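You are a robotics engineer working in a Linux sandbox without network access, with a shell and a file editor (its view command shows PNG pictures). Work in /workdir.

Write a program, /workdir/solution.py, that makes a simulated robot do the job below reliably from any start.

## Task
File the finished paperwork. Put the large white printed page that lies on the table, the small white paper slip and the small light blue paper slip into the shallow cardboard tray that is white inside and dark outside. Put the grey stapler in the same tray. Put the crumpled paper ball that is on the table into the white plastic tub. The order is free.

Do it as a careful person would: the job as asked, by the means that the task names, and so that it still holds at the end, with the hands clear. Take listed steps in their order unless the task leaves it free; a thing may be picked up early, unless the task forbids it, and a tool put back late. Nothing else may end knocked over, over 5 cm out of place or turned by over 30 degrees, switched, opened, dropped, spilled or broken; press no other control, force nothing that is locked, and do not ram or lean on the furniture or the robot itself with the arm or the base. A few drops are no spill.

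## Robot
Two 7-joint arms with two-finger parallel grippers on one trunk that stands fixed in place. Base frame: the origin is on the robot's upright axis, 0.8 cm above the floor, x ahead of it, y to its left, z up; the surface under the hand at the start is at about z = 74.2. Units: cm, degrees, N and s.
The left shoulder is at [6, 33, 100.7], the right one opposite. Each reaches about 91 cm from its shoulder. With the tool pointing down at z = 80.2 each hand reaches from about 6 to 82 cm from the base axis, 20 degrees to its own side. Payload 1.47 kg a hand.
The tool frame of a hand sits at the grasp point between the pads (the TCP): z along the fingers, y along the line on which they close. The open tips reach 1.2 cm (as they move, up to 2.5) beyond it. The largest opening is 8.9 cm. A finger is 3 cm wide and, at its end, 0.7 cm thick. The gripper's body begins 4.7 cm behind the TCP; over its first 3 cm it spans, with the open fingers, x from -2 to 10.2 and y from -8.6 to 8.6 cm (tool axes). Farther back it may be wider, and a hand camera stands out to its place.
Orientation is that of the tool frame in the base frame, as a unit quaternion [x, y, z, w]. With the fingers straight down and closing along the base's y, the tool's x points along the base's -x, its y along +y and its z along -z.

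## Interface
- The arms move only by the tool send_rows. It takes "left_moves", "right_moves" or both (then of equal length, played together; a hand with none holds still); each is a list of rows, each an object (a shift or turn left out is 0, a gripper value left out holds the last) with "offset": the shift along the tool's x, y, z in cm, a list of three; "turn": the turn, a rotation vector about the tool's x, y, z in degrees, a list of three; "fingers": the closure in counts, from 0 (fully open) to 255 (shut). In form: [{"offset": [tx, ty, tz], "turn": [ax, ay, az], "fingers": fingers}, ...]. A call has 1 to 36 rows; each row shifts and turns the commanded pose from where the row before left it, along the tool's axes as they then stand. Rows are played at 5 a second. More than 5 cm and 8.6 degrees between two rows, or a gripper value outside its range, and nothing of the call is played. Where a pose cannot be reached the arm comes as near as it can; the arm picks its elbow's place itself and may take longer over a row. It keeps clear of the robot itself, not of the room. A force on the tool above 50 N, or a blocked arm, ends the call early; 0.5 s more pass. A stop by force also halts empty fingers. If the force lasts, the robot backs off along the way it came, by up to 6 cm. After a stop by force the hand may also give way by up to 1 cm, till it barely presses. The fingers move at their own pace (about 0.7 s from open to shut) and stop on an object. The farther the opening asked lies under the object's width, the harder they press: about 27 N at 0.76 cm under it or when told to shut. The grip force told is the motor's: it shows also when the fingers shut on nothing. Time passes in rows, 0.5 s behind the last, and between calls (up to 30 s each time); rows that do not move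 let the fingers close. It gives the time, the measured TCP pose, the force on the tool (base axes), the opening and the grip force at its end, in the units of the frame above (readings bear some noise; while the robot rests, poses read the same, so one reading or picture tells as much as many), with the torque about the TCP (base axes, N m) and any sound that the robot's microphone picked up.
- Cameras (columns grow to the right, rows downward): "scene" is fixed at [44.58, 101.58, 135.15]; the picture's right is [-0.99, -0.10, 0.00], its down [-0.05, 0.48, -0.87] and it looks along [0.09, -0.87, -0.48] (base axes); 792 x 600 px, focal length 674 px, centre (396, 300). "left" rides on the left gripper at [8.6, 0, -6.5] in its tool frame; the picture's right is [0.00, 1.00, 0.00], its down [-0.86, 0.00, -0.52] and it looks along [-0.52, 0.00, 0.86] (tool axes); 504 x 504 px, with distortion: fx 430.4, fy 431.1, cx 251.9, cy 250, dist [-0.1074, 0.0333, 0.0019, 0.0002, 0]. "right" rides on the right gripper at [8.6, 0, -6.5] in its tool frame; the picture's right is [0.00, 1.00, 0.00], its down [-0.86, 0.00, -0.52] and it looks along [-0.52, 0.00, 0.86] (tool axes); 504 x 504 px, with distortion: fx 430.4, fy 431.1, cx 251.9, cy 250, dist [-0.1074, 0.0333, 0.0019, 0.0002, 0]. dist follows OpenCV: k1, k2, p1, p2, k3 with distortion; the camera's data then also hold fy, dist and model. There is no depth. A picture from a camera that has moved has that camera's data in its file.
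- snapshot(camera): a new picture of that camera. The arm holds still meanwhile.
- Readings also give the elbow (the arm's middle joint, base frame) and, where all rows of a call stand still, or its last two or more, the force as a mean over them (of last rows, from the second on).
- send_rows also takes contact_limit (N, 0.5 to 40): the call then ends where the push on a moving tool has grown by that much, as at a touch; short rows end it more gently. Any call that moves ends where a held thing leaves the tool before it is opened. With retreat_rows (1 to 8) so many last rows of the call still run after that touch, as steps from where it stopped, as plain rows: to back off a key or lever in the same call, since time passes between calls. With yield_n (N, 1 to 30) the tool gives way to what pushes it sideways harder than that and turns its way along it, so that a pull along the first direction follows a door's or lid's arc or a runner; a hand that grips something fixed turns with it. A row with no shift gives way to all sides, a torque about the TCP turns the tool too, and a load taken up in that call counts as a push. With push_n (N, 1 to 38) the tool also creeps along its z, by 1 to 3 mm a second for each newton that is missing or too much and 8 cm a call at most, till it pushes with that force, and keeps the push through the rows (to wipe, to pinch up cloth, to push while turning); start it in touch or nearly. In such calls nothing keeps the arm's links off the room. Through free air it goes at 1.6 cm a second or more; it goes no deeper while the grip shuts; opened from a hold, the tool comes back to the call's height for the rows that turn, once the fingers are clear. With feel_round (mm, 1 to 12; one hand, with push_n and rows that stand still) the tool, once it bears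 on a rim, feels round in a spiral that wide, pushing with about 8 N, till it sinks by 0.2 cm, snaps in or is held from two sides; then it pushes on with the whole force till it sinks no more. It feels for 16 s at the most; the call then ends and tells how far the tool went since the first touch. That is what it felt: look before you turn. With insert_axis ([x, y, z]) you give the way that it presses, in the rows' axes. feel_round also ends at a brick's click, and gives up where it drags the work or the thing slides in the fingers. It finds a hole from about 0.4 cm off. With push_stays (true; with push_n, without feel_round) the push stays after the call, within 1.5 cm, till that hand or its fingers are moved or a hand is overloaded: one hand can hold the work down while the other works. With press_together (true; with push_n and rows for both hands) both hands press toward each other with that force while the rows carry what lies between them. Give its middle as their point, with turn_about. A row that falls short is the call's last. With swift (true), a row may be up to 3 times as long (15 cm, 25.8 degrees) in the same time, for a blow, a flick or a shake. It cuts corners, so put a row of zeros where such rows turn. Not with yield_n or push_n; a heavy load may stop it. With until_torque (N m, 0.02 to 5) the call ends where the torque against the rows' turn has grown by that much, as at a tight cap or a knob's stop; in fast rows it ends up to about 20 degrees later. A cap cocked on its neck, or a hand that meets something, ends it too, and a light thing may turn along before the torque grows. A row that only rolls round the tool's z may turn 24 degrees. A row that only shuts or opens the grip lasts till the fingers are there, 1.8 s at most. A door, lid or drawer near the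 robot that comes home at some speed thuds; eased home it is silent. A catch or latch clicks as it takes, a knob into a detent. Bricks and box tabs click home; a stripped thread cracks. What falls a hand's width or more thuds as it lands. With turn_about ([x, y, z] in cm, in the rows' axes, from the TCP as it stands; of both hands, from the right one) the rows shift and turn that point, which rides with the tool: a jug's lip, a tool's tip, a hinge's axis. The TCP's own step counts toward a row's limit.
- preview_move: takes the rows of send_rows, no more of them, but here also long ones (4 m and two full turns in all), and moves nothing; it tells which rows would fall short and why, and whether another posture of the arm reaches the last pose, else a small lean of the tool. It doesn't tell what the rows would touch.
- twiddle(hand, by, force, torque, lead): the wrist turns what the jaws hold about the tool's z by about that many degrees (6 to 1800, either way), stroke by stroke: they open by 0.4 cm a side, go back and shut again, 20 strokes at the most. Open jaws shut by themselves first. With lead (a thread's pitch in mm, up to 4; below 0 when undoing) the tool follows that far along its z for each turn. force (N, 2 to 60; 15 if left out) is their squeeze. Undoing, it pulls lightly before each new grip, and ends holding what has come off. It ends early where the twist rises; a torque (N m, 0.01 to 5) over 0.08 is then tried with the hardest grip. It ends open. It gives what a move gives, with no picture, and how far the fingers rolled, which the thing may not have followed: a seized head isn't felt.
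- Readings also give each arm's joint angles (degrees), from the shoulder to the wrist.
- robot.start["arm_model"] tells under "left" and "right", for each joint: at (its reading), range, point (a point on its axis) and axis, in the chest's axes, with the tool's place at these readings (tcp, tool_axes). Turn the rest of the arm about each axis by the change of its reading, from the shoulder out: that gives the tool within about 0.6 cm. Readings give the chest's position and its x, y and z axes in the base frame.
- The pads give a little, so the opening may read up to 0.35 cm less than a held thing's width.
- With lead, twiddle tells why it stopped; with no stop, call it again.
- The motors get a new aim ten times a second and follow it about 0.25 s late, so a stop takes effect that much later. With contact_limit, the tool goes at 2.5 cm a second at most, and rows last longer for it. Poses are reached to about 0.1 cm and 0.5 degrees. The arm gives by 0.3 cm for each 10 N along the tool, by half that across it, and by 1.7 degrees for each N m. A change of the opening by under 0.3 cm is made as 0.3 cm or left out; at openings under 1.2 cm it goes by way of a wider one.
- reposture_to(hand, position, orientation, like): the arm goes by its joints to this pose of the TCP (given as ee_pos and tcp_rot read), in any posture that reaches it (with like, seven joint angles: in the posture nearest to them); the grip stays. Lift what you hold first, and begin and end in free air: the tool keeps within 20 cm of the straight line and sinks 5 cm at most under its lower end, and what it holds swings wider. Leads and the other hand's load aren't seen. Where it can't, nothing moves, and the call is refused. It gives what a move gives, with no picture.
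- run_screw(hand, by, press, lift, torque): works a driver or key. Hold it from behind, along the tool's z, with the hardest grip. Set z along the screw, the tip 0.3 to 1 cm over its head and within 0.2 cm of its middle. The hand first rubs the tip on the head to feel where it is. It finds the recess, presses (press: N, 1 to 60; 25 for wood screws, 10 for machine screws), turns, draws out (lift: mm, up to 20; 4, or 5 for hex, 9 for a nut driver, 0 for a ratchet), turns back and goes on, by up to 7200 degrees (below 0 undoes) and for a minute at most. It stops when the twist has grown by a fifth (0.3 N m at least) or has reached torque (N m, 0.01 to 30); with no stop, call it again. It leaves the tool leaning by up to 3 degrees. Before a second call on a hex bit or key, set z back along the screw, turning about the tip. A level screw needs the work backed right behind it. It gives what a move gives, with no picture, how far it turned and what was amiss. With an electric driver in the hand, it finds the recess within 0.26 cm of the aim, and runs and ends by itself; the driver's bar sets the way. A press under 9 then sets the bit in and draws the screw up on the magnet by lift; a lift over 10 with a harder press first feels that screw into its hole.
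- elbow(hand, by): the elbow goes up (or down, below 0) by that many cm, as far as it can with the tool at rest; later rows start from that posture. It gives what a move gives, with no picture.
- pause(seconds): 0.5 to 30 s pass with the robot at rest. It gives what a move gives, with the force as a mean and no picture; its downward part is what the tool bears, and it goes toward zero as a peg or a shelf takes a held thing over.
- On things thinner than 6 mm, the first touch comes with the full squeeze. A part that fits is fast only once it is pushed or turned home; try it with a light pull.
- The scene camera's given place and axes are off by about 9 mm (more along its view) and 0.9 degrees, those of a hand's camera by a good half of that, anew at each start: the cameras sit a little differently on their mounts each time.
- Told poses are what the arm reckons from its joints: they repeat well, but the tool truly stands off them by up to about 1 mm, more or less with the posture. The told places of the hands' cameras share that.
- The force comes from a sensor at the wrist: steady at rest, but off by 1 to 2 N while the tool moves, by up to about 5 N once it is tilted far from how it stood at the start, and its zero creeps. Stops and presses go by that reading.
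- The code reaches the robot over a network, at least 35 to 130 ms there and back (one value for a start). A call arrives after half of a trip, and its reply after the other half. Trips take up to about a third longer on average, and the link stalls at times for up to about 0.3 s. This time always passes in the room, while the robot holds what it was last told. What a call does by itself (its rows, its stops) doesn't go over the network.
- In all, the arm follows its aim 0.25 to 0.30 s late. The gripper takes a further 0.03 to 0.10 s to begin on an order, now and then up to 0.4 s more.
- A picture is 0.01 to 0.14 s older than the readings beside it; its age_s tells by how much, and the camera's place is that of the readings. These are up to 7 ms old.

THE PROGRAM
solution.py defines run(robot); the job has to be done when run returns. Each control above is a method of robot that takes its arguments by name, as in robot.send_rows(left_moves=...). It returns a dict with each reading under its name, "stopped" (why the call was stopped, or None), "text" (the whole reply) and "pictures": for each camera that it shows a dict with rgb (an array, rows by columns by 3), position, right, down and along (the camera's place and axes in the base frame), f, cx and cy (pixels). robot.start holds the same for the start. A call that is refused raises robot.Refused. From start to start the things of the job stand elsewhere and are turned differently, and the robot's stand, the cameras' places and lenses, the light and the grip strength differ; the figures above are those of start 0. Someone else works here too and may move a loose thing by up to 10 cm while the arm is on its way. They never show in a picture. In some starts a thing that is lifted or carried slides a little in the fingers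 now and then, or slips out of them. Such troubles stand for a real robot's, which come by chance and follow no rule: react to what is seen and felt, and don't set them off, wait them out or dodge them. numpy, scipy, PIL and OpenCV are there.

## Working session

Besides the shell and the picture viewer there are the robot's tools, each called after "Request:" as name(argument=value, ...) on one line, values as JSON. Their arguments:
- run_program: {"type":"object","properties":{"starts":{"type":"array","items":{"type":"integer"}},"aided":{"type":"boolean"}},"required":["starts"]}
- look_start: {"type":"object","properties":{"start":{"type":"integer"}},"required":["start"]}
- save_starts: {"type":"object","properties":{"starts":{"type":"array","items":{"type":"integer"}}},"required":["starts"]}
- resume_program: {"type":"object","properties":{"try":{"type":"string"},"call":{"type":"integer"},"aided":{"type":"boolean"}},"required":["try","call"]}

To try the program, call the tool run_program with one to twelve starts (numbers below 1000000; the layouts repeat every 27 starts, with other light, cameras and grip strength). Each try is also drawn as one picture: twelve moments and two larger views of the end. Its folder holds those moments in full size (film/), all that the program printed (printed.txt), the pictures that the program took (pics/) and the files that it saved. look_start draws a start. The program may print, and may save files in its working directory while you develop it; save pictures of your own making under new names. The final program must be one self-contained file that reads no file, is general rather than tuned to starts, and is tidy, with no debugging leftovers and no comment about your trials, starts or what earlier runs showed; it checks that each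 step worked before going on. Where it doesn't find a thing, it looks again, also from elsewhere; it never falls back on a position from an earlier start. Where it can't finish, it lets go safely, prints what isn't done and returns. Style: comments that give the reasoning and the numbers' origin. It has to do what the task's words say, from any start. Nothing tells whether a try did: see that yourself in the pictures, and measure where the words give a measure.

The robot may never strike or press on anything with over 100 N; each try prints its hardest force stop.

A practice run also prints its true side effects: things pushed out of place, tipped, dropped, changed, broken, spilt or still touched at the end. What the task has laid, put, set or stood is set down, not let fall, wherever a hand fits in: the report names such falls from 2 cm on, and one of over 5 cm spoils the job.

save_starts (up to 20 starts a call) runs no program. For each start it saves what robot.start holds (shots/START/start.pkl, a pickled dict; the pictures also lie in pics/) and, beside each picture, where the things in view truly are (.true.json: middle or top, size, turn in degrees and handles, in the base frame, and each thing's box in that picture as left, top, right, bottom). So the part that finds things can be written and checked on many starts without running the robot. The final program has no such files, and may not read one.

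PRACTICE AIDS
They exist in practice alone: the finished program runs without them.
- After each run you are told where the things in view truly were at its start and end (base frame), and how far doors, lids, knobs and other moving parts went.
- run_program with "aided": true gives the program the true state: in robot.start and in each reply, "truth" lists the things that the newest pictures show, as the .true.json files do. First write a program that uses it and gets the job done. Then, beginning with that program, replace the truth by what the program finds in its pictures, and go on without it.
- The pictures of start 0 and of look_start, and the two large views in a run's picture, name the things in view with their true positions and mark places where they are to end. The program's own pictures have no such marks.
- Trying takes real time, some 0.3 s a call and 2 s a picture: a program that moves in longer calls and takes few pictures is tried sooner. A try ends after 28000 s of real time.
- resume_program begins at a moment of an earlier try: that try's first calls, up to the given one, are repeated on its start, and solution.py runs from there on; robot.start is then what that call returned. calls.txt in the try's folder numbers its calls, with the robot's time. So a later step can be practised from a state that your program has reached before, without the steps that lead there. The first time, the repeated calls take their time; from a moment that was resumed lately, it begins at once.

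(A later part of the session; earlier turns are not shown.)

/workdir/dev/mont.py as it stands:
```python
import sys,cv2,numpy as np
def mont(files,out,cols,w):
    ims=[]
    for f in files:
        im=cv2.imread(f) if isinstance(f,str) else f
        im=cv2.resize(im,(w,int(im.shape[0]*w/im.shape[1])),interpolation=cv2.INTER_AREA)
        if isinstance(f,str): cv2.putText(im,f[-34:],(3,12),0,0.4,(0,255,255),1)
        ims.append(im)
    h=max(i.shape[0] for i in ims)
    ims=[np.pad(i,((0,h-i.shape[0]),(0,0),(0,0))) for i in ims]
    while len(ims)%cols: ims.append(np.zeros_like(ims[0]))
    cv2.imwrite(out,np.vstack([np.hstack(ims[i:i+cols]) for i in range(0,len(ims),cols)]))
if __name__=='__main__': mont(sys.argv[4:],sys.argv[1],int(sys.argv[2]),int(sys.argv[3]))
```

Request:
run_program(starts=[242,243,244,245,246,247,248,249,250,251,252,253])

```text
start 242: the program ran to its end; ended at 385 s after 182 calls; force stops 0; side effects: none; picture: runs/029_start242/film.png
truly, at the start (base frame, cm): first printed page middle [32.8, -23.5, 75.9], its own corners [[43.7, -5.8, 75.9], [22.1, -5.6, 75.9], [21.8, -41.2, 76.3], [43.4, -41.4, 76.1]], 100% lying open; cardboard tray top [65.5, -20.4, 76.2], turned -180.0 degrees; loose job slip middle [36.7, 2.5, 76.0], its own corners [[31.3, -1.1, 75.9], [41.8, -1.4, 75.9], [42.1, 6.0, 75.9], [31.6, 6.3, 76.0]], 100% lying open; loose order slip middle [62.7, 8.5, 76.0], its own corners [[58.9, 13.7, 75.9], [59.1, 3.2, 75.9], [66.5, 3.4, 75.9], [66.3, 13.9, 75.9]], 100% lying open; stapler middle [43.6, -49.5, 76.7], turned -90.0 degrees; paper ball middle [44.1, -0.4, 78.0], turned -21.0 degrees; white tub middle [42.0, 24.5, 80.9], turned -176.0 degrees; cardboard tray middle [65.8, -19.6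, 78.4], turned -180.0 degrees; stapler arm middle [43.5, -49.5, 79.9], turned to -0.0 degrees (shut 0.0, open 5.0); staple carrier middle [43.6, -49.5, 78.7], turned to -0.0 degrees (shut 0.0, open 10.0)
truly, at the end (base frame, cm): first printed page middle [65.7, -20.4, 76.3], its own corners [[77.0, -2.9, 76.1], [55.4, -2.2, 76.1], [54.3, -37.8, 76.7], [75.9, -38.5, 76.6]], 100% lying open; cardboard tray top [65.5, -20.4, 76.2], turned -180.0 degrees; loose job slip middle [65.3, -11.7, 76.3], its own corners [[68.9, -16.9, 76.3], [69.0, -6.4, 76.2], [61.6, -6.4, 76.2], [61.6, -16.9, 76.3]], 100% lying open; loose order slip middle [65.4, -23.5, 76.4], its own corners [[61.8, -18.3, 76.3], [61.7, -28.8, 76.4], [69.1, -28.8, 76.4], [69.2, -18.3, 76.3]], 100% lying open; stapler middle [64.8, -33.2, 77.2], turned -89.0 degrees; paper ball middle [41.7, 26.3, 78.3], turned -64.0 degrees; white tub middle [42.0, 24.5, 80.9], turned -176.0 degrees
truly, parts that move: stapler arm turns from 0 (shut) to 5 (open) degrees: -0 at the start, -0 to -0 on the way, -0 at the end; staple carrier turns from 0 (shut) to 10 (open) degrees: -0 at the start, -0 to -0 on the way, -0 at the end; staple magazine slides from 0 (shut) to 60 (open) mm: 0 at the start, 0 to 0 on the way, -0 at the end; punch lever turns from 0 (shut) to 17 (open) degrees: -0 at the start, -0 to -0 on the way, -0 at the end; punch pins slides from 0 (shut) to 9 (open) mm: -0 at the start, -0 to -0 on the way, -0 at the end; ink pad lid turns from 0 (shut) to 178 (open) degrees: 178 at the start, 178 to 178 on the way, 178 at the end
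All is put away.

start 243: the program ran to its end; ended at 371 s after 175 calls; force stops 0; side effects: none; picture: runs/029_start243/film.png
truly, at the start (base frame, cm): first printed page middle [36.6, -31.3, 74.7], its own corners [[49.6, -15.0, 74.7], [28.2, -12.2, 74.7], [23.7, -47.5, 75.1], [45.1, -50.3, 74.9]], 100% lying open; cardboard tray top [69.5, -32.0, 75.0], turned 173.0 degrees; loose job slip middle [43.6, -5.9, 74.8], its own corners [[37.8, -8.8, 74.7], [48.2, -10.3, 74.7], [49.3, -3.0, 74.7], [38.9, -1.5, 74.7]], 100% lying open; loose order slip middle [70.1, -2.9, 74.8], its own corners [[66.9, 2.7, 74.7], [65.9, -7.8, 74.7], [73.3, -8.5, 74.7], [74.3, 2.0, 74.7]], 100% lying open; stapler middle [44.4, -58.3, 75.5], turned -97.0 degrees; paper ball middle [52.2, -5.9, 76.7], turned 18.0 degrees; white tub middle [43.1, 22.1, 79.7], turned -164.0 degrees
truly, at the end (base frame, cm): first printed page middle [69.3, -31.8, 75.1], its own corners [[82.0, -15.4, 74.9], [60.6, -12.9, 74.9], [56.6, -48.3, 75.5], [78.0, -50.7, 75.4]], 100% lying open; cardboard tray top [69.5, -32.0, 75.0], turned 173.0 degrees; loose job slip middle [70.5, -23.1, 75.1], its own corners [[73.5, -28.7, 75.1], [74.9, -18.3, 75.0], [67.5, -17.4, 75.0], [66.2, -27.8, 75.1]], 100% lying open; loose order slip middle [69.1, -35.0, 75.1], its own corners [[66.1, -29.3, 75.1], [64.7, -39.7, 75.1], [72.0, -40.7, 75.2], [73.5, -30.3, 75.1]], 100% lying open; stapler middle [66.6, -44.7, 76.0], turned -97.0 degrees; paper ball middle [42.3, 24.5, 77.0], turned -22.0 degrees; white tub middle [43.1, 22.1, 79.7], turned -164.0 degrees
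truly, parts that move: stapler arm turns from 0 (shut) to 5 (open) degrees: -0 at the start, -0 to -0 on the way, -0 at the end; staple carrier turns from 0 (shut) to 10 (open) degrees: -0 at the start, -0 to -0 on the way, -0 at the end; punch lever turns from 0 (shut) to 17 (open) degrees: -0 at the start, -0 to -0 on the way, -0 at the end; ink pad lid turns from 0 (shut) to 178 (open) degrees: 178 at the start, 178 to 178 on the way, 178 at the end; staple magazine slides from 0 (shut) to 60 (open) mm: -0 at the start, -0 to -0 on the way, -0 at the end
All is put away.

start 244: the program ran to its end; ended at 384 s after 180 calls; force stops 0; side effects: none; picture: runs/029_start244/film.png
truly, at the start (base frame, cm): first printed page middle [34.1, -26.4, 74.5], its own corners [[46.0, -9.3, 74.5], [24.5, -7.9, 74.5], [22.2, -43.4, 74.9], [43.7, -44.8, 74.7]], 100% lying open; cardboard tray top [67.0, -25.1, 74.8], turned 177.0 degrees; loose job slip middle [39.5, -0.6, 74.6], its own corners [[33.9, -3.8, 74.5], [44.4, -4.8, 74.5], [45.0, 2.6, 74.5], [34.6, 3.5, 74.6]], 100% lying open; loose order slip middle [65.8, 4.0, 74.6], its own corners [[62.3, 9.4, 74.5], [61.9, -1.1, 74.5], [69.3, -1.4, 74.5], [69.6, 9.1, 74.5]], 100% lying open; stapler middle [43.5, -52.9, 75.3], turned -93.0 degrees; paper ball middle [55.8, 9.4, 76.6], turned -52.0 degrees; white tub middle [37.6, 17.0, 79.5], turned -9.0 degrees; stapler arm middle [43.4, -52.9, 78.5], turned to -0.0 degrees (shut 0.0, open 5.0); staple carrier middle [43.5, -52.9, 77.3], turned to -0.0 degrees (shut 0.0, open 10.0); staple magazine middle [41.8, -52.8, 76.9], slid to 0.0 (shut 0.0, open 6.0); cardboard tray middle [67.3, -24.3, 77.0], turned 177.0 degrees
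truly, at the end (base frame, cm): first printed page middle [67.1, -25.2, 74.9], its own corners [[78.6, -7.9, 74.7], [57.0, -7.0, 74.7], [55.5, -42.5, 75.3], [77.1, -43.4, 75.2]], 100% lying open; cardboard tray top [67.0, -25.1, 74.8], turned 177.0 degrees; loose job slip middle [67.4, -16.7, 74.9], its own corners [[70.9, -22.1, 74.9], [71.4, -11.6, 74.8], [64.0, -11.2, 74.8], [63.5, -21.7, 74.9]], 100% lying open; loose order slip middle [66.8, -28.6, 75.0], its own corners [[63.4, -23.2, 74.9], [62.9, -33.7, 75.0], [70.3, -34.0, 75.0], [70.8, -23.5, 74.9]], 100% lying open; stapler middle [64.6, -37.8, 75.8], turned -93.0 degrees; paper ball middle [37.9, 19.2, 76.9], turned -131.0 degrees; white tub middle [37.6, 17.0, 79.5], turned -9.0 degrees
truly, parts that move: stapler arm turns from 0 (shut) to 5 (open) degrees: -0 at the start, -0 to -0 on the way, -0 at the end; staple carrier turns from 0 (shut) to 10 (open) degrees: -0 at the start, -0 to -0 on the way, -0 at the end; staple magazine slides from 0 (shut) to 60 (open) mm: 0 at the start, 0 to 0 on the way, -0 at the end; punch lever turns from 0 (shut) to 17 (open) degrees: -0 at the start, -0 to -0 on the way, -0 at the end; ink pad lid turns from 0 (shut) to 178 (open) degrees: 178 at the start, 178 to 178 on the way, 178 at the end
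All is put away.

start 245: the program ran to its end; ended at 355 s after 168 calls; force stops 0; side effects: none; picture: runs/029_start245/film.png
truly, at the start (base frame, cm): first printed page middle [34.2, -32.3, 75.7], its own corners [[46.7, -15.6, 75.7], [25.2, -13.5, 75.7], [21.8, -48.9, 76.0], [43.3, -51.0, 75.8]], 100% lying open; cardboard tray top [67.1, -31.9, 76.0], turned 175.0 degrees; loose job slip middle [40.4, -6.7, 75.7], its own corners [[34.7, -9.7, 75.7], [45.1, -11.0, 75.7], [46.0, -3.6, 75.7], [35.6, -2.4, 75.7]], 100% lying open; loose order slip middle [66.8, -2.8, 75.7], its own corners [[63.4, 2.6, 75.7], [62.7, -7.8, 75.7], [70.1, -8.3, 75.7], [70.8, 2.2, 75.7]], 100% lying open; stapler middle [42.9, -59.1, 76.5], turned -95.0 degrees; paper ball middle [71.2, 7.8, 77.7], turned 56.0 degrees; white tub middle [39.4, 21.4, 80.7], turned -5.0 degrees; cardboard tray middle [67.5, -31.1, 78.1], turned 175.0 degrees; stapler arm middle [42.7, -59.0, 79.6], turned to -0.0 degrees (shut 0.0, open 5.0); staple carrier middle [42.8, -59.0, 78.5], turned to -0.0 degrees (shut 0.0, open 10.0); staple magazine middle [41.2, -58.9, 78.1], slid to 0.0 (shut 0.0, open 6.0)
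truly, at the end (base frame, cm): first printed page middle [66.9, -32.0, 76.0], its own corners [[79.4, -15.3, 75.9], [57.9, -13.2, 75.9], [54.4, -48.6, 76.5], [75.9, -50.7, 76.3]], 100% lying open; cardboard tray top [67.1, -31.9, 76.0], turned 175.0 degrees; loose job slip middle [68.0, -23.1, 76.0], its own corners [[71.2, -28.6, 76.0], [72.2, -18.2, 75.9], [64.8, -17.5, 75.9], [63.8, -27.9, 76.0]], 100% lying open; loose order slip middle [66.9, -35.0, 76.1], its own corners [[70.2, -40.5, 76.1], [71.0, -30.0, 76.0], [63.7, -29.4, 76.0], [62.8, -39.9, 76.1]], 100% lying open; stapler middle [65.6, -44.8, 76.9], turned -95.0 degrees; paper ball middle [39.4, 23.2, 78.0], turned -20.0 degrees; white tub middle [39.4, 21.2, 80.7], turned -5.0 degrees
truly, parts that move: stapler arm turns from 0 (shut) to 5 (open) degrees: -0 at the start, -0 to -0 on the way, -0 at the end; staple carrier turns from 0 (shut) to 10 (open) degrees: -0 at the start, -0 to -0 on the way, -0 at the end; staple magazine slides from 0 (shut) to 60 (open) mm: 0 at the start, 0 to 0 on the way, -0 at the end; punch lever turns from 0 (shut) to 17 (open) degrees: -0 at the start, -0 to -0 on the way, -0 at the end; ink pad lid turns from 0 (shut) to 178 (open) degrees: 178 at the start, 178 to 178 on the way, 178 at the end
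All is put away.

start 246: the program ran to its end; ended at 388 s after 180 calls; force stops 0; side effects: none; picture: runs/029_start246/film.png
truly, at the start (base frame, cm): first printed page middle [36.9, -18.9, 74.3], its own corners [[46.7, -0.6, 74.3], [25.1, -1.7, 74.3], [27.1, -37.3, 74.7], [48.6, -36.1, 74.5]], 100% lying open; cardboard tray top [69.4, -13.7, 74.6], turned -176.0 degrees; loose job slip middle [39.1, 7.3, 74.4], its own corners [[34.0, 3.4, 74.3], [44.5, 3.8, 74.3], [44.2, 11.2, 74.3], [33.7, 10.8, 74.3]], 100% lying open; loose order slip middle [64.6, 15.0, 74.4], its own corners [[60.5, 19.9, 74.3], [61.4, 9.5, 74.3], [68.8, 10.1, 74.3], [67.9, 20.6, 74.3]], 100% lying open; stapler middle [49.4, -44.1, 75.1], turned -86.0 degrees; paper ball middle [53.4, 9.8, 76.3], turned -177.0 degrees; white tub middle [42.5, 28.6, 79.3], turned 82.0 degrees
truly, at the end (base frame, cm): first printed page middle [69.4, -13.7, 74.7], its own corners [[79.1, 4.7, 74.5], [57.5, 3.4, 74.5], [59.7, -32.1, 75.1], [81.3, -30.8, 75.0]], 100% lying open; cardboard tray top [69.4, -13.7, 74.6], turned -176.0 degrees; loose job slip middle [68.7, -5.3, 74.7], its own corners [[72.7, -10.3, 74.7], [72.1, 0.2, 74.6], [64.7, -0.2, 74.6], [65.3, -10.7, 74.7]], 100% lying open; loose order slip middle [69.5, -17.2, 74.7], its own corners [[73.5, -22.2, 74.8], [72.8, -11.7, 74.7], [65.5, -12.2, 74.7], [66.1, -22.6, 74.7]], 100% lying open; stapler middle [69.9, -26.9, 75.6], turned -86.0 degrees; paper ball middle [40.9, 28.6, 76.6], turned -163.0 degrees; white tub middle [42.5, 28.6, 79.3], turned 82.0 degrees
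truly, parts that move: stapler arm turns from 0 (shut) to 5 (open) degrees: -0 at the start, -0 to -0 on the way, -0 at the end; staple carrier turns from 0 (shut) to 10 (open) degrees: -0 at the start, -0 to -0 on the way, -0 at the end; staple magazine slides from 0 (shut) to 60 (open) mm: 0 at the start, 0 to 0 on the way, -0 at the end; punch lever turns from 0 (shut) to 17 (open) degrees: -0 at the start, -0 to -0 on the way, -0 at the end; ink pad lid turns from 0 (shut) to 178 (open) degrees: 178 at the start, 178 to 178 on the way, 178 at the end
All is put away.

start 247: the program ran to its end; ended at 389 s after 178 calls; force stops 0; side effects: none; picture: runs/029_start247/film.png
truly, at the start (base frame, cm): first printed page middle [39.1, -25.1, 75.0], its own corners [[48.8, -6.6, 75.0], [27.2, -8.0, 75.0], [29.5, -43.5, 75.4], [51.1, -42.2, 75.2]], 100% lying open; cardboard tray top [71.6, -19.6, 75.3], turned -176.0 degrees; loose job slip middle [41.1, 1.1, 75.1], its own corners [[36.0, -2.8, 75.0], [46.5, -2.3, 75.0], [46.2, 5.0, 75.0], [35.7, 4.6, 75.0]], 100% lying open; loose order slip middle [66.6, 9.1, 75.0], its own corners [[62.4, 14.0, 75.0], [63.4, 3.5, 75.0], [70.8, 4.2, 75.0], [69.8, 14.7, 75.0]], 100% lying open; stapler middle [51.9, -50.2, 75.8], turned -86.0 degrees; paper ball middle [59.1, 23.3, 77.0], turned 8.0 degrees; white tub middle [36.6, 21.4, 80.0], turned -86.0 degrees
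truly, at the end (base frame, cm): first printed page middle [71.5, -19.5, 75.3], its own corners [[81.0, -0.9, 75.2], [59.5, -2.4, 75.2], [61.9, -37.9, 75.8], [83.5, -36.5, 75.6]], 100% lying open; cardboard tray top [71.6, -19.6, 75.3], turned -176.0 degrees; loose job slip middle [70.7, -10.9, 75.3], its own corners [[74.8, -15.9, 75.4], [73.9, -5.4, 75.3], [66.5, -6.0, 75.3], [67.4, -16.5, 75.4]], 100% lying open; loose order slip middle [71.5, -22.8, 75.4], its own corners [[67.4, -17.9, 75.4], [68.3, -28.4, 75.4], [75.6, -27.8, 75.4], [74.8, -17.3, 75.4]], 100% lying open; stapler middle [72.0, -32.5, 76.3], turned -85.0 degrees; paper ball middle [34.8, 21.3, 77.3], turned 20.0 degrees; white tub middle [36.6, 21.4, 80.0], turned -86.0 degrees
truly, parts that move: stapler arm turns from 0 (shut) to 5 (open) degrees: -0 at the start, -0 to -0 on the way, -0 at the end; staple magazine slides from 0 (shut) to 60 (open) mm: 0 at the start, 0 to 0 on the way, -0 at the end; staple carrier turns from 0 (shut) to 10 (open) degrees: -0 at the start, -0 to -0 on the way, -0 at the end; punch lever turns from 0 (shut) to 17 (open) degrees: -0 at the start, -0 to -0 on the way, -0 at the end; ink pad lid turns from 0 (shut) to 178 (open) degrees: 178 at the start, 178 to 178 on the way, 178 at the end
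All is put away.

start 248: the program ran to its end; ended at 366 s after 173 calls; force stops 0; side effects: none; picture: runs/029_start248/film.png
truly, at the start (base frame, cm): first printed page middle [37.7, -36.7, 74.5], its own corners [[50.8, -20.5, 74.5], [29.4, -17.7, 74.5], [24.7, -52.9, 74.8], [46.1, -55.8, 74.7]], 100% lying open; cardboard tray top [70.6, -37.7, 74.8], turned 173.0 degrees; loose job slip middle [44.8, -11.4, 74.5], its own corners [[39.1, -14.3, 74.5], [49.5, -15.9, 74.5], [50.6, -8.6, 74.5], [40.2, -6.9, 74.5]], 100% lying open; loose order slip middle [71.4, -8.6, 74.5], its own corners [[68.2, -3.0, 74.5], [67.2, -13.4, 74.5], [74.5, -14.2, 74.5], [75.6, -3.7, 74.5]], 100% lying open; stapler middle [45.3, -63.9, 75.3], turned -97.0 degrees; paper ball middle [71.2, 3.7, 76.5], turned -119.0 degrees; white tub middle [42.4, 17.7, 79.5], turned -146.0 degrees; rubber stamp middle [65.3, 28.4, 78.4], turned -107.0 degrees; slip pad middle [76.0, 17.0, 74.9], turned -92.0 degrees
truly, at the end (base frame, cm): first printed page middle [70.6, -37.6, 74.8], its own corners [[83.4, -21.2, 74.7], [62.0, -18.6, 74.7], [57.7, -53.9, 75.3], [79.1, -56.5, 75.1]], 100% lying open; cardboard tray top [70.6, -37.7, 74.8], turned 173.0 degrees; loose job slip middle [71.8, -28.7, 74.8], its own corners [[74.8, -34.3, 74.8], [76.1, -23.9, 74.7], [68.8, -23.0, 74.7], [67.5, -33.4, 74.8]], 100% lying open; loose order slip middle [70.3, -40.6, 74.9], its own corners [[73.3, -46.3, 74.9], [74.7, -35.9, 74.8], [67.3, -34.9, 74.8], [65.9, -45.3, 74.9]], 100% lying open; stapler middle [67.6, -50.4, 75.7], turned -97.0 degrees; paper ball middle [41.2, 19.5, 76.8], turned -151.0 degrees; white tub middle [42.5, 17.7, 79.5], turned -146.0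 degrees
truly, parts that move: stapler arm turns from 0 (shut) to 5 (open) degrees: -0 at the start, -0 to -0 on the way, -0 at the end; staple carrier turns from 0 (shut) to 10 (open) degrees: -0 at the start, -0 to -0 on the way, -0 at the end; staple magazine slides from 0 (shut) to 60 (open) mm: 0 at the start, 0 to 0 on the way, -0 at the end; ink pad lid turns from 0 (shut) to 178 (open) degrees: 178 at the start, 178 to 178 on the way, 178 at the end; punch lever turns from 0 (shut) to 17 (open) degrees: -0 at the start, -0 to -0 on the way, -0 at the end
All is put away.

start 249: the program ran to its end; ended at 395 s after 177 calls; force stops 0; side effects: none; picture: runs/029_start249/film.png
truly, at the start (base frame, cm): first printed page middle [40.2, -15.2, 74.5], its own corners [[49.5, 3.5, 74.5], [27.9, 1.6, 74.5], [31.0, -33.9, 74.8], [52.6, -32.0, 74.6]], 100% lying open; cardboard tray top [72.5, -8.9, 74.8], turned -174.0 degrees; loose job slip middle [41.6, 11.1, 74.5], its own corners [[36.6, 7.0, 74.5], [47.1, 7.7, 74.5], [46.6, 15.1, 74.5], [36.2, 14.4, 74.5]], 100% lying open; loose order slip middle [66.9, 19.6, 74.5], its own corners [[62.6, 24.4, 74.5], [63.9, 14.0, 74.5], [71.2, 14.8, 74.5], [70.0, 25.3, 74.5]], 100% lying open; stapler middle [53.6, -40.0, 75.3], turned -84.0 degrees; paper ball middle [49.7, 9.7, 76.5], turned -150.0 degrees; white tub middle [40.8, 30.6, 79.5], turned -13.0 degrees
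truly, at the end (base frame, cm): first printed page middle [72.3, -8.9, 74.8], its own corners [[81.3, 9.9, 74.7], [59.8, 7.7, 74.7], [63.3, -27.7, 75.2], [84.8, -25.6, 75.1]], 100% lying open; cardboard tray top [72.5, -8.9, 74.8], turned -174.0 degrees; loose job slip middle [71.5, 0.0, 74.8], its own corners [[75.6, -4.9, 74.8], [74.7, 5.5, 74.7], [67.3, 4.9, 74.7], [68.3, -5.6, 74.8]], 100% lying open; loose order slip middle [72.6, -12.3, 74.9], its own corners [[68.5, -7.4, 74.8], [69.4, -17.8, 74.9], [76.8, -17.2, 74.9], [75.8, -6.7, 74.8]], 100% lying open; stapler middle [72.3, -22.1, 75.7], turned -84.0 degrees; white tub middle [40.8, 30.6, 79.5], turned -13.0 degrees
truly, parts that move: stapler arm turns from 0 (shut) to 5 (open) degrees: -0 at the start, -0 to -0 on the way, -0 at the end; staple magazine slides from 0 (shut) to 60 (open) mm: 0 at the start, 0 to 0 on the way, -0 at the end; staple carrier turns from 0 (shut) to 10 (open) degrees: -0 at the start, -0 to -0 on the way, -0 at the end; punch lever turns from 0 (shut) to 17 (open) degrees: -0 at the start, -0 to -0 on the way, -0 at the end; ink pad lid turns from 0 (shut) to 178 (open) degrees: 178 at the start, 178 to 178 on the way, 178 at the end
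All is put away.

start 250: the program ran to its end; ended at 390 s after 179 calls; force stops 0; side effects: none; picture: runs/029_start250/film.png
truly, at the start (base frame, cm): first printed page middle [35.5, -24.3, 74.8], its own corners [[45.6, -6.0, 74.8], [24.0, -6.9, 74.8], [25.4, -42.5, 75.1], [47.0, -41.6, 74.9]], 100% lying open; cardboard tray top [68.0, -19.5, 75.0], turned -177.0 degrees; loose job slip middle [38.1, 1.9, 74.8], its own corners [[32.9, -1.9, 74.8], [43.4, -1.7, 74.8], [43.3, 5.7, 74.8], [32.8, 5.5, 74.8]], 100% lying open; loose order slip middle [63.8, 9.3, 74.8], its own corners [[59.7, 14.2, 74.8], [60.4, 3.8, 74.8], [67.8, 4.3, 74.8], [67.1, 14.8, 74.8]], 100% lying open; stapler middle [47.6, -49.7, 75.5], turned -87.0 degrees; paper ball middle [64.2, 21.2, 76.8], turned 35.0 degrees; white tub middle [31.1, 27.6, 79.7], turned -21.0 degrees; stapler arm middle [47.5, -49.7, 78.7], turned to -0.0 degrees (shut 0.0, open 5.0); staple carrier middle [47.6, -49.7, 77.5], turned to -0.0 degrees (shut 0.0, open 10.0); cardboard tray middle [68.3, -18.6, 77.2], turned -177.0 degrees
truly, at the end (base frame, cm): first printed page middle [68.0, -19.4, 75.1], its own corners [[78.0, -1.2, 75.0], [56.4, -2.1, 74.9], [57.9, -37.6, 75.5], [79.5, -36.8, 75.4]], 100% lying open; cardboard tray top [68.0, -19.5, 75.0], turned -177.0 degrees; loose job slip middle [67.8, -10.6, 75.1], its own corners [[71.8, -15.7, 75.1], [71.3, -5.2, 75.0], [63.9, -5.5, 75.0], [64.4, -16.0, 75.1]], 100% lying open; loose order slip middle [68.4, -22.6, 75.2], its own corners [[64.4, -17.6, 75.1], [65.0, -28.0, 75.2], [72.3, -27.7, 75.2], [71.8, -17.2, 75.1]], 100% lying open; stapler middle [68.4, -32.4, 76.0], turned -87.0 degrees; paper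 ball middle [30.4, 25.2, 77.1], turned 117.0 degrees; white tub middle [31.1, 27.6, 79.7], turned -21.0 degrees
truly, parts that move: stapler arm turns from 0 (shut) to 5 (open) degrees: -0 at the start, -0 to -0 on the way, -0 at the end; staple carrier turns from 0 (shut) to 10 (open) degrees: -0 at the start, -0 to -0 on the way, -0 at the end; punch lever turns from 0 (shut) to 17 (open) degrees: -0 at the start, -0 to -0 on the way, -0 at the end; ink pad lid turns from 0 (shut) to 178 (open) degrees: 178 at the start, 178 to 178 on the way, 178 at the end; staple magazine slides from 0 (shut) to 60 (open) mm: 0 at the start, 0 to 0 on the way, -0 at the end
All is put away.

start 251: the program ran to its end; ended at 400 s after 174 calls; force stops 0; side effects: none; picture: runs/029_start251/film.png
truly, at the start (base frame, cm): first printed page middle [41.9, -13.2, 74.2], its own corners [[51.0, 5.6, 74.2], [29.5, 3.5, 74.2], [32.8, -31.9, 74.5], [54.3, -29.9, 74.3]], 100% lying open; cardboard tray top [74.1, -6.6, 74.5], turned -174.0 degrees; loose job slip middle [43.1, 13.1, 74.2], its own corners [[38.1, 9.0, 74.2], [48.6, 9.8, 74.2], [48.0, 17.2, 74.2], [37.6, 16.4, 74.2]], 100% lying open; loose order slip middle [68.3, 21.9, 74.2], its own corners [[64.0, 26.6, 74.2], [65.3, 16.2, 74.2], [72.6, 17.1, 74.2], [71.3, 27.5, 74.2]], 100% lying open; stapler middle [55.4, -37.9, 75.0], turned -84.0 degrees; paper ball middle [52.7, 12.0, 76.2], turned 58.0 degrees; white tub middle [34.9, 44.1, 79.2], turned 4.0 degrees; stapler arm middle [55.3, -37.9, 78.1], turned to -0.0 degrees (shut 0.0, open 5.0); staple carrier middle [55.4, -37.9, 77.0], turned to -0.0 degrees (shut 0.0, open 10.0); cardboard tray middle [74.3, -5.8, 76.6],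 turned -174.0 degrees
truly, at the end (base frame, cm): first printed page middle [73.7, -6.7, 74.5], its own corners [[82.6, 12.1, 74.4], [61.1, 9.8, 74.4], [64.8, -25.5, 75.0], [86.3, -23.3, 74.8]], 100% lying open; cardboard tray top [74.1, -6.6, 74.5], turned -174.0 degrees; loose job slip middle [70.8, 1.7, 74.5], its own corners [[75.0, -3.2, 74.5], [74.0, 7.3, 74.4], [66.6, 6.6, 74.4], [67.6, -3.9, 74.5]], 100% lying open; loose order slip middle [71.9, -10.2, 74.6], its own corners [[67.7, -5.3, 74.5], [68.8, -15.8, 74.6], [76.1, -15.0, 74.6], [75.0, -4.6, 74.5]], 100% lying open; stapler middle [74.8, -19.7, 75.4], turned -84.0 degrees; paper ball middle [35.1, 42.0, 76.5], turned 174.0 degrees; white tub middle [35.0, 44.3, 79.2], turned 4.0 degrees
truly, parts that move: stapler arm turns from 0 (shut) to 5 (open) degrees: -0 at the start, -0 to -0 on the way, -0 at the end; staple carrier turns from 0 (shut) to 10 (open) degrees: -0 at the start, -0 to -0 on the way, -0 at the end; staple magazine slides from 0 (shut) to 60 (open) mm: 0 at the start, 0 to 0 on the way, -0 at the end; punch lever turns from 0 (shut) to 17 (open) degrees: -0 at the start, -0 to -0 on the way, -0 at the end; ink pad lid turns from 0 (shut) to 178 (open) degrees: 178 at the start, 178 to 178 on the way, 178 at the end
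All is put away.

start 252: the program ran to its end; ended at 393 s after 180 calls; force stops 0; side effects: none; picture: runs/029_start252/film.png
truly, at the start (base frame, cm): first printed page middle [35.4, -21.0, 74.9], its own corners [[47.4, -4.0, 74.9], [25.8, -2.6, 74.9], [23.5, -38.1, 75.3], [45.0, -39.5, 75.1]], 100% lying open; cardboard tray top [68.3, -19.7, 75.2], turned 177.0 degrees; loose job slip middle [40.8, 4.7, 75.0], its own corners [[35.2, 1.5, 74.9], [45.7, 0.6, 74.9], [46.3, 7.9, 74.9], [35.9, 8.9, 74.9]], 100% lying open; loose order slip middle [67.1, 9.3, 74.9], its own corners [[63.5, 14.7, 74.9], [63.2, 4.2, 74.9], [70.6, 4.0, 74.9], [70.9, 14.5, 74.9]], 100% lying open; stapler middle [44.8, -47.6, 75.7], turned -93.0 degrees; paper ball middle [50.9, 4.5, 76.9], turned 161.0 degrees; white tub middle [38.9, 26.0, 79.9], turned 154.0 degrees; stapler arm middle [44.7, -47.6, 78.9], turned to -0.0 degrees (shut 0.0, open 5.0); cardboard tray middle [68.6, -18.9, 77.3], turned 177.0 degrees; staple carrier middle [44.8, -47.6, 77.7], turned to -0.0 degrees (shut 0.0, open 10.0); staple magazine middle [43.1, -47.5, 77.3], slid to 0.0 (shut 0.0, open 6.0)
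truly, at the end (base frame, cm): first printed page middle [68.1, -19.5, 75.2], its own corners [[79.6, -2.2, 75.1], [58.1, -1.2, 75.1], [56.5, -36.8, 75.7], [78.1, -37.7, 75.5]], 100% lying open; cardboard tray top [68.3, -19.7, 75.2], turned 177.0 degrees; loose job slip middle [68.7, -10.7, 75.2], its own corners [[72.1, -16.1, 75.2], [72.7, -5.7, 75.2], [65.3, -5.2, 75.2], [64.7, -15.7, 75.2]], 100% lying open; loose order slip middle [67.9, -23.0, 75.3], its own corners [[64.6, -17.6, 75.3], [63.9, -28.0, 75.3], [71.3, -28.5, 75.3], [72.0, -18.0, 75.3]], 100% lying open; stapler middle [66.1, -32.7, 76.2], turned -93.0 degrees; paper ball middle [37.9, 24.5, 77.2], turned -100.0 degrees; white tub middle [38.9, 26.0, 79.9], turned 154.0 degrees
truly, parts that move: stapler arm turns from 0 (shut) to 5 (open) degrees: -0 at the start, -0 to -0 on the way, -0 at the end; staple carrier turns from 0 (shut) to 10 (open) degrees: -0 at the start, -0 to -0 on the way, -0 at the end; staple magazine slides from 0 (shut) to 60 (open) mm: 0 at the start, 0 to 0 on the way, -0 at the end; punch lever turns from 0 (shut) to 17 (open) degrees: -0 at the start, -0 to -0 on the way, -0 at the end; ink pad lid turns from 0 (shut) to 178 (open) degrees: 178 at the start, 178 to 178 on the way, 178 at the end
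All is put away.

start 253: the program ran to its end; ended at 405 s after 182 calls; force stops 0; side effects: none; picture: runs/029_start253/film.png
truly, at the start (base frame, cm): first printed page middle [35.9, -19.1, 74.7], its own corners [[47.6, -1.8, 74.7], [26.0, -0.7, 74.7], [24.2, -36.3, 75.1], [45.8, -37.4, 74.9]], 100% lying open; cardboard tray top [68.8, -17.3, 75.0], turned 178.0 degrees; loose job slip middle [40.9, 6.8, 74.8], its own corners [[35.4, 3.5, 74.7], [45.9, 2.7, 74.7], [46.4, 10.1, 74.7], [35.9, 10.8, 74.7]], 100% lying open; loose order slip middle [67.1, 11.8, 74.7], its own corners [[63.5, 17.1, 74.7], [63.3, 6.6, 74.7], [70.7, 6.5, 74.7], [70.9, 17.0, 74.7]], 100% lying open; stapler middle [45.7, -45.4, 75.5], turned -92.0 degrees; paper ball middle [31.5, 11.5, 76.7], turned -177.0 degrees; white tub middle [43.6, 24.8, 79.7], turned 173.0 degrees; stapler arm middle [45.6, -45.4, 78.7], turned to -0.0 degrees (shut 0.0, open 5.0); staple carrier middle [45.7, -45.4, 77.5], turned to -0.0 degrees (shut 0.0, open 10.0); staple magazine middle [44.0, -45.4, 77.1], slid to 0.0 (shut 0.0, open 6.0); cardboard tray middle [69.1, -16.4, 77.1], turned 178.0 degrees
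truly, at the end (base frame, cm): first printed page middle [68.6, -16.7, 75.0], its own corners [[78.8, 1.5, 74.9], [57.2, 0.8, 74.9], [58.4, -34.8, 75.5], [79.9, -34.1, 75.3]], 100% lying open; cardboard tray top [68.8, -17.3, 75.0], turned 178.0 degrees; loose job slip middle [69.3, -8.4, 75.0], its own corners [[72.7, -13.8, 75.0], [73.3, -3.3, 75.0], [65.9, -2.9, 75.0], [65.3, -13.4, 75.0]], 100% lying open; loose order slip middle [68.5, -20.8, 75.1], its own corners [[65.0, -15.4, 75.1], [64.6, -25.8, 75.1], [72.0, -26.2, 75.1], [72.4, -15.7, 75.1]], 100% lying open; stapler middle [66.8, -30.3, 76.0], turned -92.0 degrees; paper ball middle [43.6, 27.5, 77.0], turned 52.0 degrees; white tub middle [43.6, 24.8, 79.7], turned 173.0 degrees
truly, parts that move: stapler arm turns from 0 (shut) to 5 (open) degrees: -0 at the start, -0 to -0 on the way, -0 at the end; staple carrier turns from 0 (shut) to 10 (open) degrees: -0 at the start, -0 to -0 on the way, -0 at the end; staple magazine slides from 0 (shut) to 60 (open) mm: 0 at the start, 0 to 0 on the way, -0 at the end; ink pad lid turns from 0 (shut) to 178 (open) degrees: 178 at the start, 178 to 178 on the way, 178 at the end; punch lever turns from 0 (shut) to 17 (open) degrees: -0 at the start, -0 to -0 on the way, -0 at the end
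All is put away.
```

```bash
cd /workdir; sed -n 22,50p runs/029_start249/calls.txt | cut -c1-110; ls runs/029_start249/pics | grep png | tr '\n' ' '; cat runs/029_start*/printed.txt | sort | uniq -c; md5sum solution.py runs/029_start249/solution.py
```

```text
22 37.1 s send_rows
23 37.2 s snapshot
24 40.1 s send_rows
25 40.1 s snapshot
26 47.8 s send_rows
27 47.9 s snapshot
28 50.4 s send_rows
29 50.4 s snapshot
30 51.9 s send_rows
31 52.0 s snapshot
32 53.6 s send_rows
33 57.0 s send_rows
34 58.9 s send_rows
35 61.4 s send_rows
36 66.4 s send_rows
37 66.5 s snapshot
38 73.7 s send_rows
39 75.1 s send_rows
40 77.3 s send_rows
41 80.5 s send_rows
42 80.5 s snapshot
43 84.4 s send_rows
44 85.8 s reposture_to
45 90.3 s send_rows
46 92.7 s reposture_to
47 92.8 s snapshot
48 95.5 s send_rows
49 95.6 s snapshot
50 98.5 s send_rows
000_left.png 000_right.png 000_scene.png 007_right.png 008_left.png 010_right.png 014_right.png 016_right.png 019_right.png 023_left.png 024_right.png 026_left.png 029_left.png 031_left.png 034_left.png 036_left.png 038_left.png 047_right.png 054_left.png 061_right.png 063_right.png 066_right.png 068_left.png 080_right.png 089_left.png 099_right.png 101_right.png 104_right.png 106_right.png 115_right.png 118_right.png 125_right.png 135_left.png 141_right.png 145_left.png 148_right.png 152_left.png 159_left.png 162_right.png 171_right.png 174_right.png 181_right.png 190_left.png 196_right.png 198_right.png 200_right.png 207_left.png 212_right.png      12 All is put away.
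e22a6200b57d54d3c7394a1fdcee488f  solution.py
e22a6200b57d54d3c7394a1fdcee488f  runs/029_start249/solution.py
```

View /workdir/runs/029_start249/film.png

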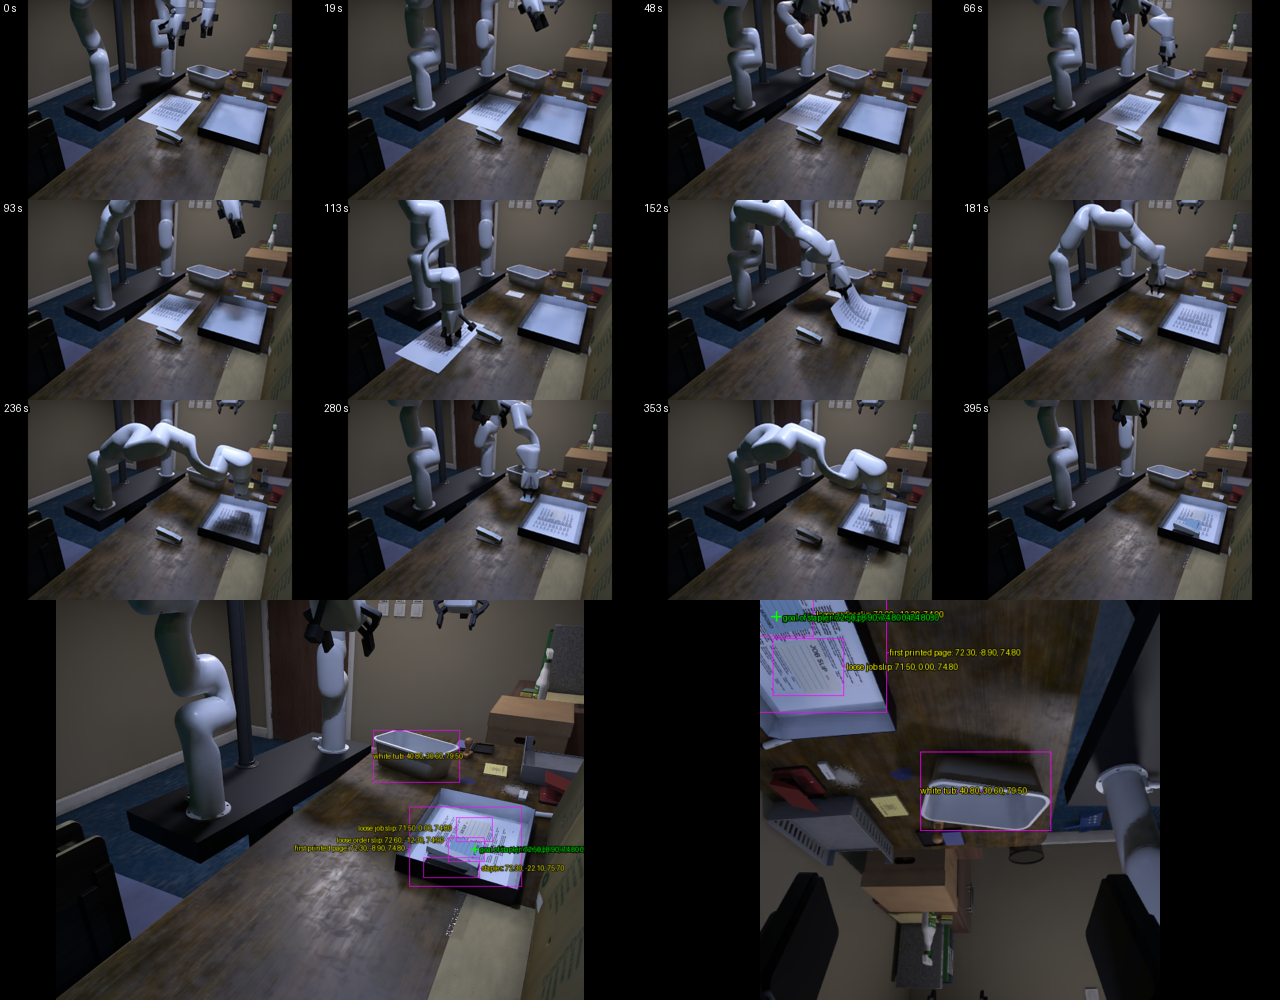

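```bash
cd /workdir; p=runs/029_start249/pics; python3 dev/mont.py dev/m0.jpg 3 504 $p/034_left.png $p/054_left.png $p/212_right.png
```

```text
(no output)
```

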